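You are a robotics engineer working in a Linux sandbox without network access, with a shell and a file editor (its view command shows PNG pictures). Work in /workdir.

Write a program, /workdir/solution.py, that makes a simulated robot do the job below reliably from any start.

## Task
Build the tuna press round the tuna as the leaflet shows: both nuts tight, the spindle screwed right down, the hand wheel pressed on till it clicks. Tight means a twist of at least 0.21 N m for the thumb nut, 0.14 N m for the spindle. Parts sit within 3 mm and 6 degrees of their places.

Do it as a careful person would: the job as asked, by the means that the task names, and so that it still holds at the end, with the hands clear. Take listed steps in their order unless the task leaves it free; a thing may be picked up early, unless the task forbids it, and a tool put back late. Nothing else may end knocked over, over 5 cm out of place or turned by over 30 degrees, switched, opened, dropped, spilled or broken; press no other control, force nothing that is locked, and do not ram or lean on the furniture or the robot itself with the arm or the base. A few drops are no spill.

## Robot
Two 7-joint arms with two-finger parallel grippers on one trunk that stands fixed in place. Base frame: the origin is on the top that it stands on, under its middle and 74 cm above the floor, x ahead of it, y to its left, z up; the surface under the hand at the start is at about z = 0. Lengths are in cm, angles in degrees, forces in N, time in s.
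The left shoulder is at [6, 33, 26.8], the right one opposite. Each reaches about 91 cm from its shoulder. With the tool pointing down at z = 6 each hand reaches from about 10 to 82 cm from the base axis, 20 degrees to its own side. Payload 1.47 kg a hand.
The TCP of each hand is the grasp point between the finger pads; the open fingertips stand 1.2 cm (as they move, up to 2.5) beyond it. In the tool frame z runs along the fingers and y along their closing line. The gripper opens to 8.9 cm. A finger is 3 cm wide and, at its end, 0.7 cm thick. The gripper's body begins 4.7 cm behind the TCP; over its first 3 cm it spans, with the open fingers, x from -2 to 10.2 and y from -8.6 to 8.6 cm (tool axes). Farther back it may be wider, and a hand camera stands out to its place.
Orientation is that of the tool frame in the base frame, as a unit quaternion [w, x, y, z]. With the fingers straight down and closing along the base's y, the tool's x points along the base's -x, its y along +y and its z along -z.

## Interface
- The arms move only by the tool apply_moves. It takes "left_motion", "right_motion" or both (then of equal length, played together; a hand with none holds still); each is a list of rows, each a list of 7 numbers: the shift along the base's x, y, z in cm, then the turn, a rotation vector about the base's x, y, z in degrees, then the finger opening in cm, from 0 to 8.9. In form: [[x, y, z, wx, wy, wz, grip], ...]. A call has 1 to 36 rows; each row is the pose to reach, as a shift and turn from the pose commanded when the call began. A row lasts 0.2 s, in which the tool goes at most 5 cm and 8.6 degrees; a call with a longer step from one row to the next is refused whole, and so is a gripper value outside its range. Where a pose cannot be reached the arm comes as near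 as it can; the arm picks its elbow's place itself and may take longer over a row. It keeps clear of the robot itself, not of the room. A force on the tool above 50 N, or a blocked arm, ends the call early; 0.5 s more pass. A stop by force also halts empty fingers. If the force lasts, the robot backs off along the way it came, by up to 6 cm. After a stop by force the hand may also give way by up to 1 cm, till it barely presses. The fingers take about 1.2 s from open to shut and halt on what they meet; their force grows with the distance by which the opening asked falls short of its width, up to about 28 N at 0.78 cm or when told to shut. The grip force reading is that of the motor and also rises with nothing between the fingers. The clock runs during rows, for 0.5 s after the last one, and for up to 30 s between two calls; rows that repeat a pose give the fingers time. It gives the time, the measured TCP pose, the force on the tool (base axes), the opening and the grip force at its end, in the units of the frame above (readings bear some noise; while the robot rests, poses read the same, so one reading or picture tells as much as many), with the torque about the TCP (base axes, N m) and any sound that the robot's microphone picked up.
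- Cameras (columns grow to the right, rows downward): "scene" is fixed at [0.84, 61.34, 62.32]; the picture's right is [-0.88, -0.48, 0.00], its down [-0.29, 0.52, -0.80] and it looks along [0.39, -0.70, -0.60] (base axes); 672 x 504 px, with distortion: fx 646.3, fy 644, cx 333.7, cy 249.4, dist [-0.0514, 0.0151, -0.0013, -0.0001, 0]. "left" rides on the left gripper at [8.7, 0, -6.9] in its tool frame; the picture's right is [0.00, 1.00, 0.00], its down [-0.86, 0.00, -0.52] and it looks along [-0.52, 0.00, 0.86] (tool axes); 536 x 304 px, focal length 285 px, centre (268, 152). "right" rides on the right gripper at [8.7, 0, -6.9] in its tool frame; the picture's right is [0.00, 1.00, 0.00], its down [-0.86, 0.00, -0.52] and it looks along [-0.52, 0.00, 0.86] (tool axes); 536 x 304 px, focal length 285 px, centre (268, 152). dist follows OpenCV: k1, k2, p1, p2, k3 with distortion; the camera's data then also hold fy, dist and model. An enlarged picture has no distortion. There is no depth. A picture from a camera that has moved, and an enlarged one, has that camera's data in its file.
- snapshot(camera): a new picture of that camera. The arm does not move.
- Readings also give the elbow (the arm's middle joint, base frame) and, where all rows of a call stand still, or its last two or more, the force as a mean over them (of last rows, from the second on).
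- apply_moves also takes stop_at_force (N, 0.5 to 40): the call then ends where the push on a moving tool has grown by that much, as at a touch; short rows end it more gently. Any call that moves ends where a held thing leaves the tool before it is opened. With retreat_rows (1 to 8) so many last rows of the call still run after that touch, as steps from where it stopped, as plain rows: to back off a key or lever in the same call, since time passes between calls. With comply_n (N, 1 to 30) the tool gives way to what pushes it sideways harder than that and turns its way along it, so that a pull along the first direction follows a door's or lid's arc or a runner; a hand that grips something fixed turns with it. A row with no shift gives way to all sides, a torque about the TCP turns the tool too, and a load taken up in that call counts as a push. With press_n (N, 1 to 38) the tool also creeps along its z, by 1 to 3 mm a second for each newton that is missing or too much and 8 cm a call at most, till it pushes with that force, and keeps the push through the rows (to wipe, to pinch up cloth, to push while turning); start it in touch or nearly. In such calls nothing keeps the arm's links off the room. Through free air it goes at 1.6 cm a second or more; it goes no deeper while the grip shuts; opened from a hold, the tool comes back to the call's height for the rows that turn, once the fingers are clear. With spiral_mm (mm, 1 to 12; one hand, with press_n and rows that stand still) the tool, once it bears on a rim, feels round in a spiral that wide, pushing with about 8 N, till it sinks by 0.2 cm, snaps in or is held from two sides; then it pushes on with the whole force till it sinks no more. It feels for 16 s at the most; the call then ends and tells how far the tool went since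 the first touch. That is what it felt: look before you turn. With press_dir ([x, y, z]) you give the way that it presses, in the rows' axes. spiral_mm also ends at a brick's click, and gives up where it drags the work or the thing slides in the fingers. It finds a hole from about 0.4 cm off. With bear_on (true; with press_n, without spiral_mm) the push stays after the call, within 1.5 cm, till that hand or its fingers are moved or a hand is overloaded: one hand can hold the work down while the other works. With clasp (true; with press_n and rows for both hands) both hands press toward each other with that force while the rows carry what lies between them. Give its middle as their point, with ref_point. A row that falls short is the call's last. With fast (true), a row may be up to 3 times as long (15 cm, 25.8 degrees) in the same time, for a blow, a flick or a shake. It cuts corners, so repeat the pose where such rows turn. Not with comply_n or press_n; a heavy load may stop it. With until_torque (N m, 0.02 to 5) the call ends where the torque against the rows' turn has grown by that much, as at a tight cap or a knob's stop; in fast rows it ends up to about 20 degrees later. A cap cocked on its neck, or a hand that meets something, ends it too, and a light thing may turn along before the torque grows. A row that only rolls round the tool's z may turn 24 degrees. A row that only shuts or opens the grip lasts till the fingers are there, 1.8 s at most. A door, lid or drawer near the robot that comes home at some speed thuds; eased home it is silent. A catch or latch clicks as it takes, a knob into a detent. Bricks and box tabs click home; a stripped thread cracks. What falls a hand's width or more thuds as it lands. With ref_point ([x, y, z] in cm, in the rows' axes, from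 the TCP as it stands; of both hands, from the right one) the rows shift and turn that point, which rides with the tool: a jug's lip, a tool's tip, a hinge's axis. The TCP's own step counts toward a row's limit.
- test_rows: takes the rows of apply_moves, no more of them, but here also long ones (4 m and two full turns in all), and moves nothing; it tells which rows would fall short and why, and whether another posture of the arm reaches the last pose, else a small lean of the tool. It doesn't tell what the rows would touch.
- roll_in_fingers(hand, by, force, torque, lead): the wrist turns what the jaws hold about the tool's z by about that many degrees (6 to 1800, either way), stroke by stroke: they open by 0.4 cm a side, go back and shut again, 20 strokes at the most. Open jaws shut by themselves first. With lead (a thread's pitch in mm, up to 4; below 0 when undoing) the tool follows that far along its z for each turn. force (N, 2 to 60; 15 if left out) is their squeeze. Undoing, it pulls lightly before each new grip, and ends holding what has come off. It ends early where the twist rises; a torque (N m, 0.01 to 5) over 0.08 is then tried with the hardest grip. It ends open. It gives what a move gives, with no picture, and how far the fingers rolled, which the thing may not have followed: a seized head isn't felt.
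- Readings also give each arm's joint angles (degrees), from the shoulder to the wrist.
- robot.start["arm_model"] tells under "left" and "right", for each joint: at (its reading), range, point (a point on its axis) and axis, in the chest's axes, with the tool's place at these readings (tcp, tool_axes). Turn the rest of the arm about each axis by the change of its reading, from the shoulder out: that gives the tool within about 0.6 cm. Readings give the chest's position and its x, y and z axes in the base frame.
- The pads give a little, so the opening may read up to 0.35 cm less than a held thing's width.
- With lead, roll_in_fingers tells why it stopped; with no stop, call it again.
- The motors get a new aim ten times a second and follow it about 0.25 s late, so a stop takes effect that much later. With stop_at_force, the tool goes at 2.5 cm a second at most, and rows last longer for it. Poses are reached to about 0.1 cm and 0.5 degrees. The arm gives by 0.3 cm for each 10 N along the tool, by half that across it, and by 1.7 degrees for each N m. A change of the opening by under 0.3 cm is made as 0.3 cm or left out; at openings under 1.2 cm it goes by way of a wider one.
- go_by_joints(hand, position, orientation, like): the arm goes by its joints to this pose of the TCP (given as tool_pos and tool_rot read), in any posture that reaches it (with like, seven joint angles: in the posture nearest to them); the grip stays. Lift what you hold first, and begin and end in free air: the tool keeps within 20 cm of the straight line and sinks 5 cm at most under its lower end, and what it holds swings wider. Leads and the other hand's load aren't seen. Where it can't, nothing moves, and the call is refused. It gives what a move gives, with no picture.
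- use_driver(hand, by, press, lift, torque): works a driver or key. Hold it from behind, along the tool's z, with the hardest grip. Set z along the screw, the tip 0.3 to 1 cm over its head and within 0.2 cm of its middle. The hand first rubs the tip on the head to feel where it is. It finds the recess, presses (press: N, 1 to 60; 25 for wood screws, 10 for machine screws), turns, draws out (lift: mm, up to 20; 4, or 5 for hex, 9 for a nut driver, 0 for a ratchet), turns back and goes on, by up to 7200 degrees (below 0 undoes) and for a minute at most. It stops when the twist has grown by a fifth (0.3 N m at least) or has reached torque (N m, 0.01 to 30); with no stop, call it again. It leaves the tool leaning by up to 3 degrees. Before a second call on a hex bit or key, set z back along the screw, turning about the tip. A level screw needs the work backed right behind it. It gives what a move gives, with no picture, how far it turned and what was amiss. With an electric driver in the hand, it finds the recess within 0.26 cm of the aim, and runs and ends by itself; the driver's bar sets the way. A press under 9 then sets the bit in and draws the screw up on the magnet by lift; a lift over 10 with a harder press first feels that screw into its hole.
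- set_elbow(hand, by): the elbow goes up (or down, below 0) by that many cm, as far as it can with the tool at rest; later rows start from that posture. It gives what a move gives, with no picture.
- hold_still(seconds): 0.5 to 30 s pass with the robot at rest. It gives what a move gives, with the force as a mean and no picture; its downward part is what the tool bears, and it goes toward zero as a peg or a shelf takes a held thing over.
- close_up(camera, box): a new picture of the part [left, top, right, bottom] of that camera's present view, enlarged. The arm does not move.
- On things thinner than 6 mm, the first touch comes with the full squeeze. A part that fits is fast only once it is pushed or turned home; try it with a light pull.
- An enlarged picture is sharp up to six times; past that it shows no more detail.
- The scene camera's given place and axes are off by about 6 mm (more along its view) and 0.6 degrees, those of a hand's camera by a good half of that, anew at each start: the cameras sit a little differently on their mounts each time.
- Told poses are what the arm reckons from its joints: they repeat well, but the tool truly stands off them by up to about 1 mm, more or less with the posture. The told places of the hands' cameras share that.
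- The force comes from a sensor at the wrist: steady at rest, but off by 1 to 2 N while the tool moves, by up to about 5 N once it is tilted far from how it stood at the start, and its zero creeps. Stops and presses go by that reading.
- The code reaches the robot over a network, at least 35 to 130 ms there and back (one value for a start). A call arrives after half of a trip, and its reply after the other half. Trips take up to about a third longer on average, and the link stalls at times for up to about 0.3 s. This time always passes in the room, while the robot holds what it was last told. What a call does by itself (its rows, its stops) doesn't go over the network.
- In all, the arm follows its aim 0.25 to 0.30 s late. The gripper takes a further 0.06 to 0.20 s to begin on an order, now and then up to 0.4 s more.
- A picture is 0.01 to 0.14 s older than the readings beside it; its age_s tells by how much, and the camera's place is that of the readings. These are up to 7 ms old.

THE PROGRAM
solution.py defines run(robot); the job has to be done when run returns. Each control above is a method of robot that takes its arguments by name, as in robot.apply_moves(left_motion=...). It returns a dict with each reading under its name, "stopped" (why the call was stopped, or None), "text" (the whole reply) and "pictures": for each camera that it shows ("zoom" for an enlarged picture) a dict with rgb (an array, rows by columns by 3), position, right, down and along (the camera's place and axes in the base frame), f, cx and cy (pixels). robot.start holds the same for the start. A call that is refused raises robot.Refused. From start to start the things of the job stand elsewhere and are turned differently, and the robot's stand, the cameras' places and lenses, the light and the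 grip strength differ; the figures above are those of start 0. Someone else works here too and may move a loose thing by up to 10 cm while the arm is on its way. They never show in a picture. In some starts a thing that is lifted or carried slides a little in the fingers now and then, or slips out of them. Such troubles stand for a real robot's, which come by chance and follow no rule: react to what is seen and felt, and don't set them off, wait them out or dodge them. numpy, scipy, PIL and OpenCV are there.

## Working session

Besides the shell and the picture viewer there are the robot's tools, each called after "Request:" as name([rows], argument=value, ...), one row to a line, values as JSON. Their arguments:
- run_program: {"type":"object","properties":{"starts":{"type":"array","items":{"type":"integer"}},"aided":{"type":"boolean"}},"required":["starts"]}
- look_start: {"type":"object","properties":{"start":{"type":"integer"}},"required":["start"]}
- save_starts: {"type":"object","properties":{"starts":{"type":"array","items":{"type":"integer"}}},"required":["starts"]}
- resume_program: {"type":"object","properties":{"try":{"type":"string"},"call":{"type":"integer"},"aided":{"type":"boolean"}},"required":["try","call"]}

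Start 0 reads:
time_s: 0.0
left_tool_pos: [32.0, 2.58, 37.04]
left_tool_rot: [0.001, -0.001, 1.0, -0.001]
left_ft_force: [0.0, 0.0, 0.0]
left_wrist_torque: [0.0, 0.0, 0.0]
left_opening: 8.88
left_finger_force: 0.0
left_joint angles: [30.1, -15.4, 16.3, 108.8, 4.3, 85.9, -134.4]
left_elbow: [2.69, 33.21, 56.39]
right_tool_pos: [43.93, -44.0, 27.6]
right_tool_rot: [0.0, -0.001, 1.0, 0.0]
right_ft_force: [0.0, 0.0, 0.0]
right_wrist_torque: [0.0, 0.0, 0.0]
right_opening: 8.88
right_finger_force: 0.1
right_joint angles: [-69.0, -23.9, 45.2, 124.9, 17.5, 73.2, 148.4]
right_elbow: [6.51, -23.7, 55.09]
chest position: [-0.01, 0.0, 26.78]
chest axes: [[1.0, 0.0004, 0.0], [-0.0004, 1.0, 0.0], [0.0, 0.0, 1.0]]
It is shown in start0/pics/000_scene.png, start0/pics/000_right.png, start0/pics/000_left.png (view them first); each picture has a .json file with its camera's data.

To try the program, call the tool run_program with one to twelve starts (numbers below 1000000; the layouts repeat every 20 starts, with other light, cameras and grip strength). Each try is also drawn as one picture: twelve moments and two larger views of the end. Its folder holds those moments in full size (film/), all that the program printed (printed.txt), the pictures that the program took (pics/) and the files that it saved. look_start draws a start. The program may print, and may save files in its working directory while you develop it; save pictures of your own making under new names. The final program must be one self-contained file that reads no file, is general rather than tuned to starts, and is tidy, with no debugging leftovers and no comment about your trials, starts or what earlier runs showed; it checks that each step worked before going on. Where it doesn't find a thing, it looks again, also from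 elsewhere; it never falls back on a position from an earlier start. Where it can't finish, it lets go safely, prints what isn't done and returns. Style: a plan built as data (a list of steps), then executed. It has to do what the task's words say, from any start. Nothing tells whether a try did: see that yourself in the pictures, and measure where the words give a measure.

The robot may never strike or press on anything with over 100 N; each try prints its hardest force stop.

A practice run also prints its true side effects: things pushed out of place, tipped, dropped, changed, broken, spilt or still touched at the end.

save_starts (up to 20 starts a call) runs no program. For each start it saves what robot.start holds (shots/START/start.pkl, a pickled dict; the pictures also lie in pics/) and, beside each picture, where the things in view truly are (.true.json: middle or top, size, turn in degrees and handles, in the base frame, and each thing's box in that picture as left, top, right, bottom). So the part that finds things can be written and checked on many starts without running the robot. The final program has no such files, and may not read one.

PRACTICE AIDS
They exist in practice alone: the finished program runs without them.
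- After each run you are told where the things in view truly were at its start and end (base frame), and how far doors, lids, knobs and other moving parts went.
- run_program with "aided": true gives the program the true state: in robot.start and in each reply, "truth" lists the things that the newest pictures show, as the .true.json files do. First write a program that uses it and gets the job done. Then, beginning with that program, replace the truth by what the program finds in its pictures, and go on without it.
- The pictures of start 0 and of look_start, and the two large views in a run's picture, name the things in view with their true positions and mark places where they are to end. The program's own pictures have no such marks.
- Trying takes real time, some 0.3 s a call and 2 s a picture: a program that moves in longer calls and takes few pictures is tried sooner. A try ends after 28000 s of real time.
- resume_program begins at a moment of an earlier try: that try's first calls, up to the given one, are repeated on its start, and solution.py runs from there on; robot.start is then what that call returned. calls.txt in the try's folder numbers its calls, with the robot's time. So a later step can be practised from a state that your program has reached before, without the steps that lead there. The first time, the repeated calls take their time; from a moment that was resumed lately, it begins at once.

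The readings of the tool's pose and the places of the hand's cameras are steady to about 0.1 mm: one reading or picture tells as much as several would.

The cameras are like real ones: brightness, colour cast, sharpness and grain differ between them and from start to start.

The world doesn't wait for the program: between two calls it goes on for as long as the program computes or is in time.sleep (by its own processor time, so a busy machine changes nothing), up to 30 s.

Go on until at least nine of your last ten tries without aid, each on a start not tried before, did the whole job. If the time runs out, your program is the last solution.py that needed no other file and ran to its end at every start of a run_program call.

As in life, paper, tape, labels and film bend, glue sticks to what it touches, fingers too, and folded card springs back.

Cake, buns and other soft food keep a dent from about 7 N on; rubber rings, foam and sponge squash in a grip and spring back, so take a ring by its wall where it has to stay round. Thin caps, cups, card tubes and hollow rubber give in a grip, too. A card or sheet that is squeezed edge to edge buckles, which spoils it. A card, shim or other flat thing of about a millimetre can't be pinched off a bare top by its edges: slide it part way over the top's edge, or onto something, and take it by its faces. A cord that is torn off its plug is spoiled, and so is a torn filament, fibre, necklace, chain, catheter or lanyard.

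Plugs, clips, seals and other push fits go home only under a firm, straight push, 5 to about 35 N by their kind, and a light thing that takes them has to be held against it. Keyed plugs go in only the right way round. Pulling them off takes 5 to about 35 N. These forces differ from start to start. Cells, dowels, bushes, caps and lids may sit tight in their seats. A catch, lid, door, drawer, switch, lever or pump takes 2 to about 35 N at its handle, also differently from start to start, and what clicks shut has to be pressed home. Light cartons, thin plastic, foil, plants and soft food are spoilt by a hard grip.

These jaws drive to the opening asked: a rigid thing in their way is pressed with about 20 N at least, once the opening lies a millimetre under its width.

```bash
cd /workdir; ls -laR . | head -50; for f in start0/pics/*.json; do echo $f; cat $f; echo; done; nproc; free -g; python3 -V
```

```text
.:
total 16
drwxr-xr-x  4 agent agent 4096 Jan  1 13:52 .
drwxr-xr-x 22 root  root  4096 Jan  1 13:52 ..
drwxr-xr-x  2 agent agent 4096 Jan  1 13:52 pics
drwxr-xr-x  3 agent agent 4096 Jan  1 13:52 start0

./pics:
total 8
drwxr-xr-x 2 agent agent 4096 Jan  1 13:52 .
drwxr-xr-x 4 agent agent 4096 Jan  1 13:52 ..

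./start0:
total 12
drwxr-xr-x 3 agent agent 4096 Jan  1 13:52 .
drwxr-xr-x 4 agent agent 4096 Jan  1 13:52 ..
drwxr-xr-x 2 agent agent 4096 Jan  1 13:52 pics

./start0/pics:
total 1028
drwxr-xr-x 2 agent agent   4096 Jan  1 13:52 .
drwxr-xr-x 3 agent agent   4096 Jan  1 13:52 ..
-rw-r--r-- 1 agent agent    192 Jan  1  1970 000_left.json
-rw-r--r-- 1 agent agent 280510 Jan  1  1970 000_left.png
-rw-r--r-- 1 agent agent    191 Jan  1  1970 000_right.json
-rw-r--r-- 1 agent agent 220812 Jan  1  1970 000_right.png
-rw-r--r-- 1 agent agent    274 Jan  1  1970 000_scene.json
-rw-r--r-- 1 agent agent 524292 Jan  1  1970 000_scene.png
start0/pics/000_left.json
{"position": [23.33, 2.56, 43.91], "right": [-0.0019, 1.0, -0.0011], "down": [0.8556, 0.0022, 0.5176], "along": [0.5176, 0.0001, -0.8556], "f": 284.6, "cx": 268.0, "cy": 152.0, "age_s": 0.095}
start0/pics/000_right.json
{"position": [35.2, -44.0, 34.56], "right": [-0.0005, 1.0, 0.0002], "down": [0.8562, 0.0003, 0.5168], "along": [0.5168, 0.0004, -0.8562], "f": 284.6, "cx": 268.0, "cy": 152.0, "age_s": 0.096}
start0/pics/000_scene.json
{"position": [0.84, 61.34, 62.32], "right": [-0.877, -0.4805, 0.0], "down": [-0.2874, 0.5246, -0.8014], "along": [0.3851, -0.7028, -0.5981], "f": 646.3, "cx": 333.7, "cy": 249.4, "fy": 644.0, "dist": [-0.0514, 0.0151, -0.0013, -0.0001, 0], "model": "radial", "age_s": 0.085}
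2
               total        used        free      shared  buff/cache   available
Mem:               3           0           3           0           0           3
Swap:              0           0           0
Python 3.13.15
```

View /workdir/start0/pics/000_scene.png

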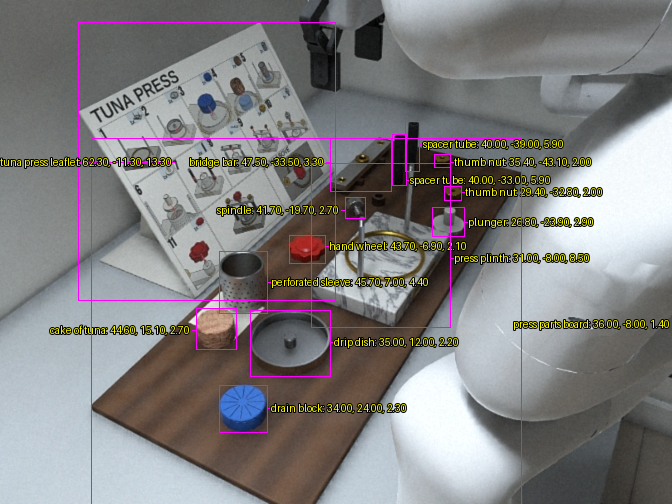

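View /workdir/start0/pics/000_right.png

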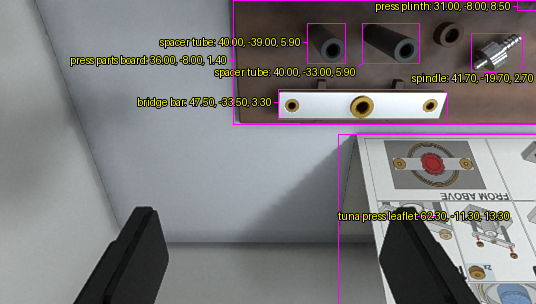

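View /workdir/start0/pics/000_left.png

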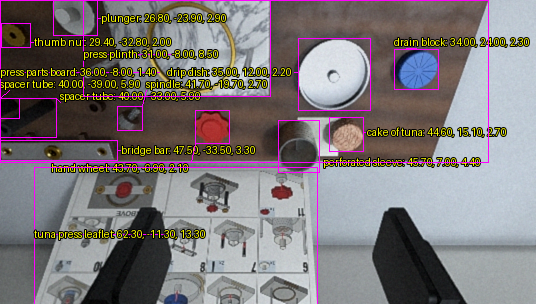

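Request:
save_starts(starts=[0,1,2,3,4,5,6,7,8,9,10,11,12,13,14,15,16,17,18,19])

```text
shots/0: start.pkl, pics/000_scene.true.json, pics/000_right.true.json, pics/000_left.true.json
shots/1: start.pkl, pics/000_scene.true.json, pics/000_right.true.json, pics/000_left.true.json
shots/2: start.pkl, pics/000_scene.true.json, pics/000_right.true.json, pics/000_left.true.json
shots/3: start.pkl, pics/000_scene.true.json, pics/000_right.true.json, pics/000_left.true.json
shots/4: start.pkl, pics/000_scene.true.json, pics/000_right.true.json, pics/000_left.true.json
shots/5: start.pkl, pics/000_scene.true.json, pics/000_right.true.json, pics/000_left.true.json
shots/6: start.pkl, pics/000_scene.true.json, pics/000_right.true.json, pics/000_left.true.json
shots/7: start.pkl, pics/000_scene.true.json, pics/000_right.true.json, pics/000_left.true.json
shots/8: start.pkl, pics/000_scene.true.json, pics/000_right.true.json, pics/000_left.true.json
shots/9: start.pkl, pics/000_scene.true.json, pics/000_right.true.json, pics/000_left.true.json
shots/10: start.pkl, pics/000_scene.true.json, pics/000_right.true.json, pics/000_left.true.json
shots/11: start.pkl, pics/000_scene.true.json, pics/000_right.true.json, pics/000_left.true.json
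shots/12: start.pkl, pics/000_scene.true.json, pics/000_right.true.json, pics/000_left.true.json
shots/13: start.pkl, pics/000_scene.true.json, pics/000_right.true.json, pics/000_left.true.json
shots/14: start.pkl, pics/000_scene.true.json, pics/000_right.true.json, pics/000_left.true.json
shots/15: start.pkl, pics/000_scene.true.json, pics/000_right.true.json, pics/000_left.true.json
shots/16: start.pkl, pics/000_scene.true.json, pics/000_right.true.json, pics/000_left.true.json
shots/17: start.pkl, pics/000_scene.true.json, pics/000_right.true.json, pics/000_left.true.json
shots/18: start.pkl, pics/000_scene.true.json, pics/000_right.true.json, pics/000_left.true.json
shots/19: start.pkl, pics/000_scene.true.json, pics/000_right.true.json, pics/000_left.true.json
```

```bash
cd /workdir; ls -R shots | head -30; cat shots/0/pics/*scene.true.json
```

```text
shots:
0
1
10
11
12
13
14
15
16
17
18
19
2
3
4
5
6
7
8
9

shots/0:
pics
start.pkl

shots/0/pics:
000_left.json
000_left.png
000_left.true.json
{"time_s": 0.0, "things": [{"name": "drip dish", "centre": [35.0, 12.0, 2.2], "size": [10.4, 10.4, 2.0], "yaw": -90.0, "tilt": 0, "foot_top_z": [1.2, 3.2], "box": [250, 310, 330, 376]}, {"name": "drain block", "centre": [34.0, 24.0, 2.3], "size": [5.3, 5.3, 2.1], "yaw": -90.0, "tilt": 0, "foot_top_z": [1.2, 3.3], "box": [219, 385, 267, 432]}, {"name": "cake of tuna", "centre": [44.6, 15.1, 2.7], "size": [5.0, 5.0, 3.0], "yaw": -93.0, "tilt": 0, "foot_top_z": [1.2, 4.2], "box": [196, 308, 236, 349]}, {"name": "perforated sleeve", "centre": [45.7, 7.0, 4.4], "size": [6.1, 6.1, 6.4], "yaw": 149.0, "tilt": 0, "foot_top_z": [1.2, 7.6], "box": [219, 251, 267, 313]}, {"name": "plunger", "centre": [26.8, -23.9, 2.9], "size": [5.3, 5.3, 3.4], "yaw": 10.0, "tilt": 0, "foot_top_z": [1.2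, 4.6], "box": [432, 207, 464, 236]}, {"name": "bridge bar", "centre": [47.5, -33.5, 3.3], "size": [19.0, 3.2, 1.8], "yaw": -90.0, "tilt": 0, "foot_top_z": [2.4, 4.2], "box": [330, 138, 391, 191]}, {"name": "spacer tube", "centre": [40.0, -33.0, 5.9], "size": [2.0, 1.9, 9.3], "yaw": -90.0, "tilt": 0, "foot_top_z": [1.2, 10.5], "box": [392, 134, 406, 185]}, {"name": "spacer tube", "centre": [40.0, -39.0, 5.9], "size": [2.0, 1.9, 9.3], "yaw": -90.0, "tilt": 0, "foot_top_z": [1.2, 10.5], "box": [405, 121, 419, 171]}, {"name": "thumb nut", "centre": [29.4, -32.8, 2.0], "size": [3.0, 3.0, 1.5], "yaw": 16.0, "tilt": 0, "foot_top_z": [1.2, 2.7], "box": [444, 186, 461, 200]}, {"name": "thumb nut", "centre": [35.4, -43.1, 2.0], "size": [3.0, 3.0, 1.5], "yaw": 175.0, "tilt": 0, "foot_top_z": [1.2, 2.7], "box": [434, 154, 450, 167]}, {"name": "spindle", "centre": [41.7, -19.7, 2.7], "size": [3.0, 3.0, 4.8], "yaw": 133.0, "tilt": 90, "foot_top_z": [1.2, 4.2], "box": [345, 197, 365, 218]}, {"name": "hand wheel", "centre": [43.7, -6.9, 2.1], "size": [5.8, 5.8, 1.7], "yaw": 89.0, "tilt": 0, "foot_top_z": [1.2, 2.9], "box": [289, 235, 325, 263]}, {"name": "press plinth", "centre": [31.0, -8.0, 8.5], "size": [21.0, 13.0, 14.6], "yaw": -90.0, "tilt": 0, "foot_top_z": [1.2, 15.8], "box": [311, 163, 450, 327]}, {"name": "press parts board", "centre": [36.0, -8.0, 1.4], "size": [80.0, 30.0, 2.8], "yaw": -90.0, "tilt": 0, "foot_top_z": [0.0, 2.8], "box": [91, 138, 521, 508]}, {"name": "tuna press leaflet", "centre": [62.3, -11.3, 13.3], "size": [42.0, 19.3, 26.5], "yaw": -90.0, "tilt": 0, "foot_top_z": [0.0, 26.5], "box": [78, 22, 335, 300]}]}
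```

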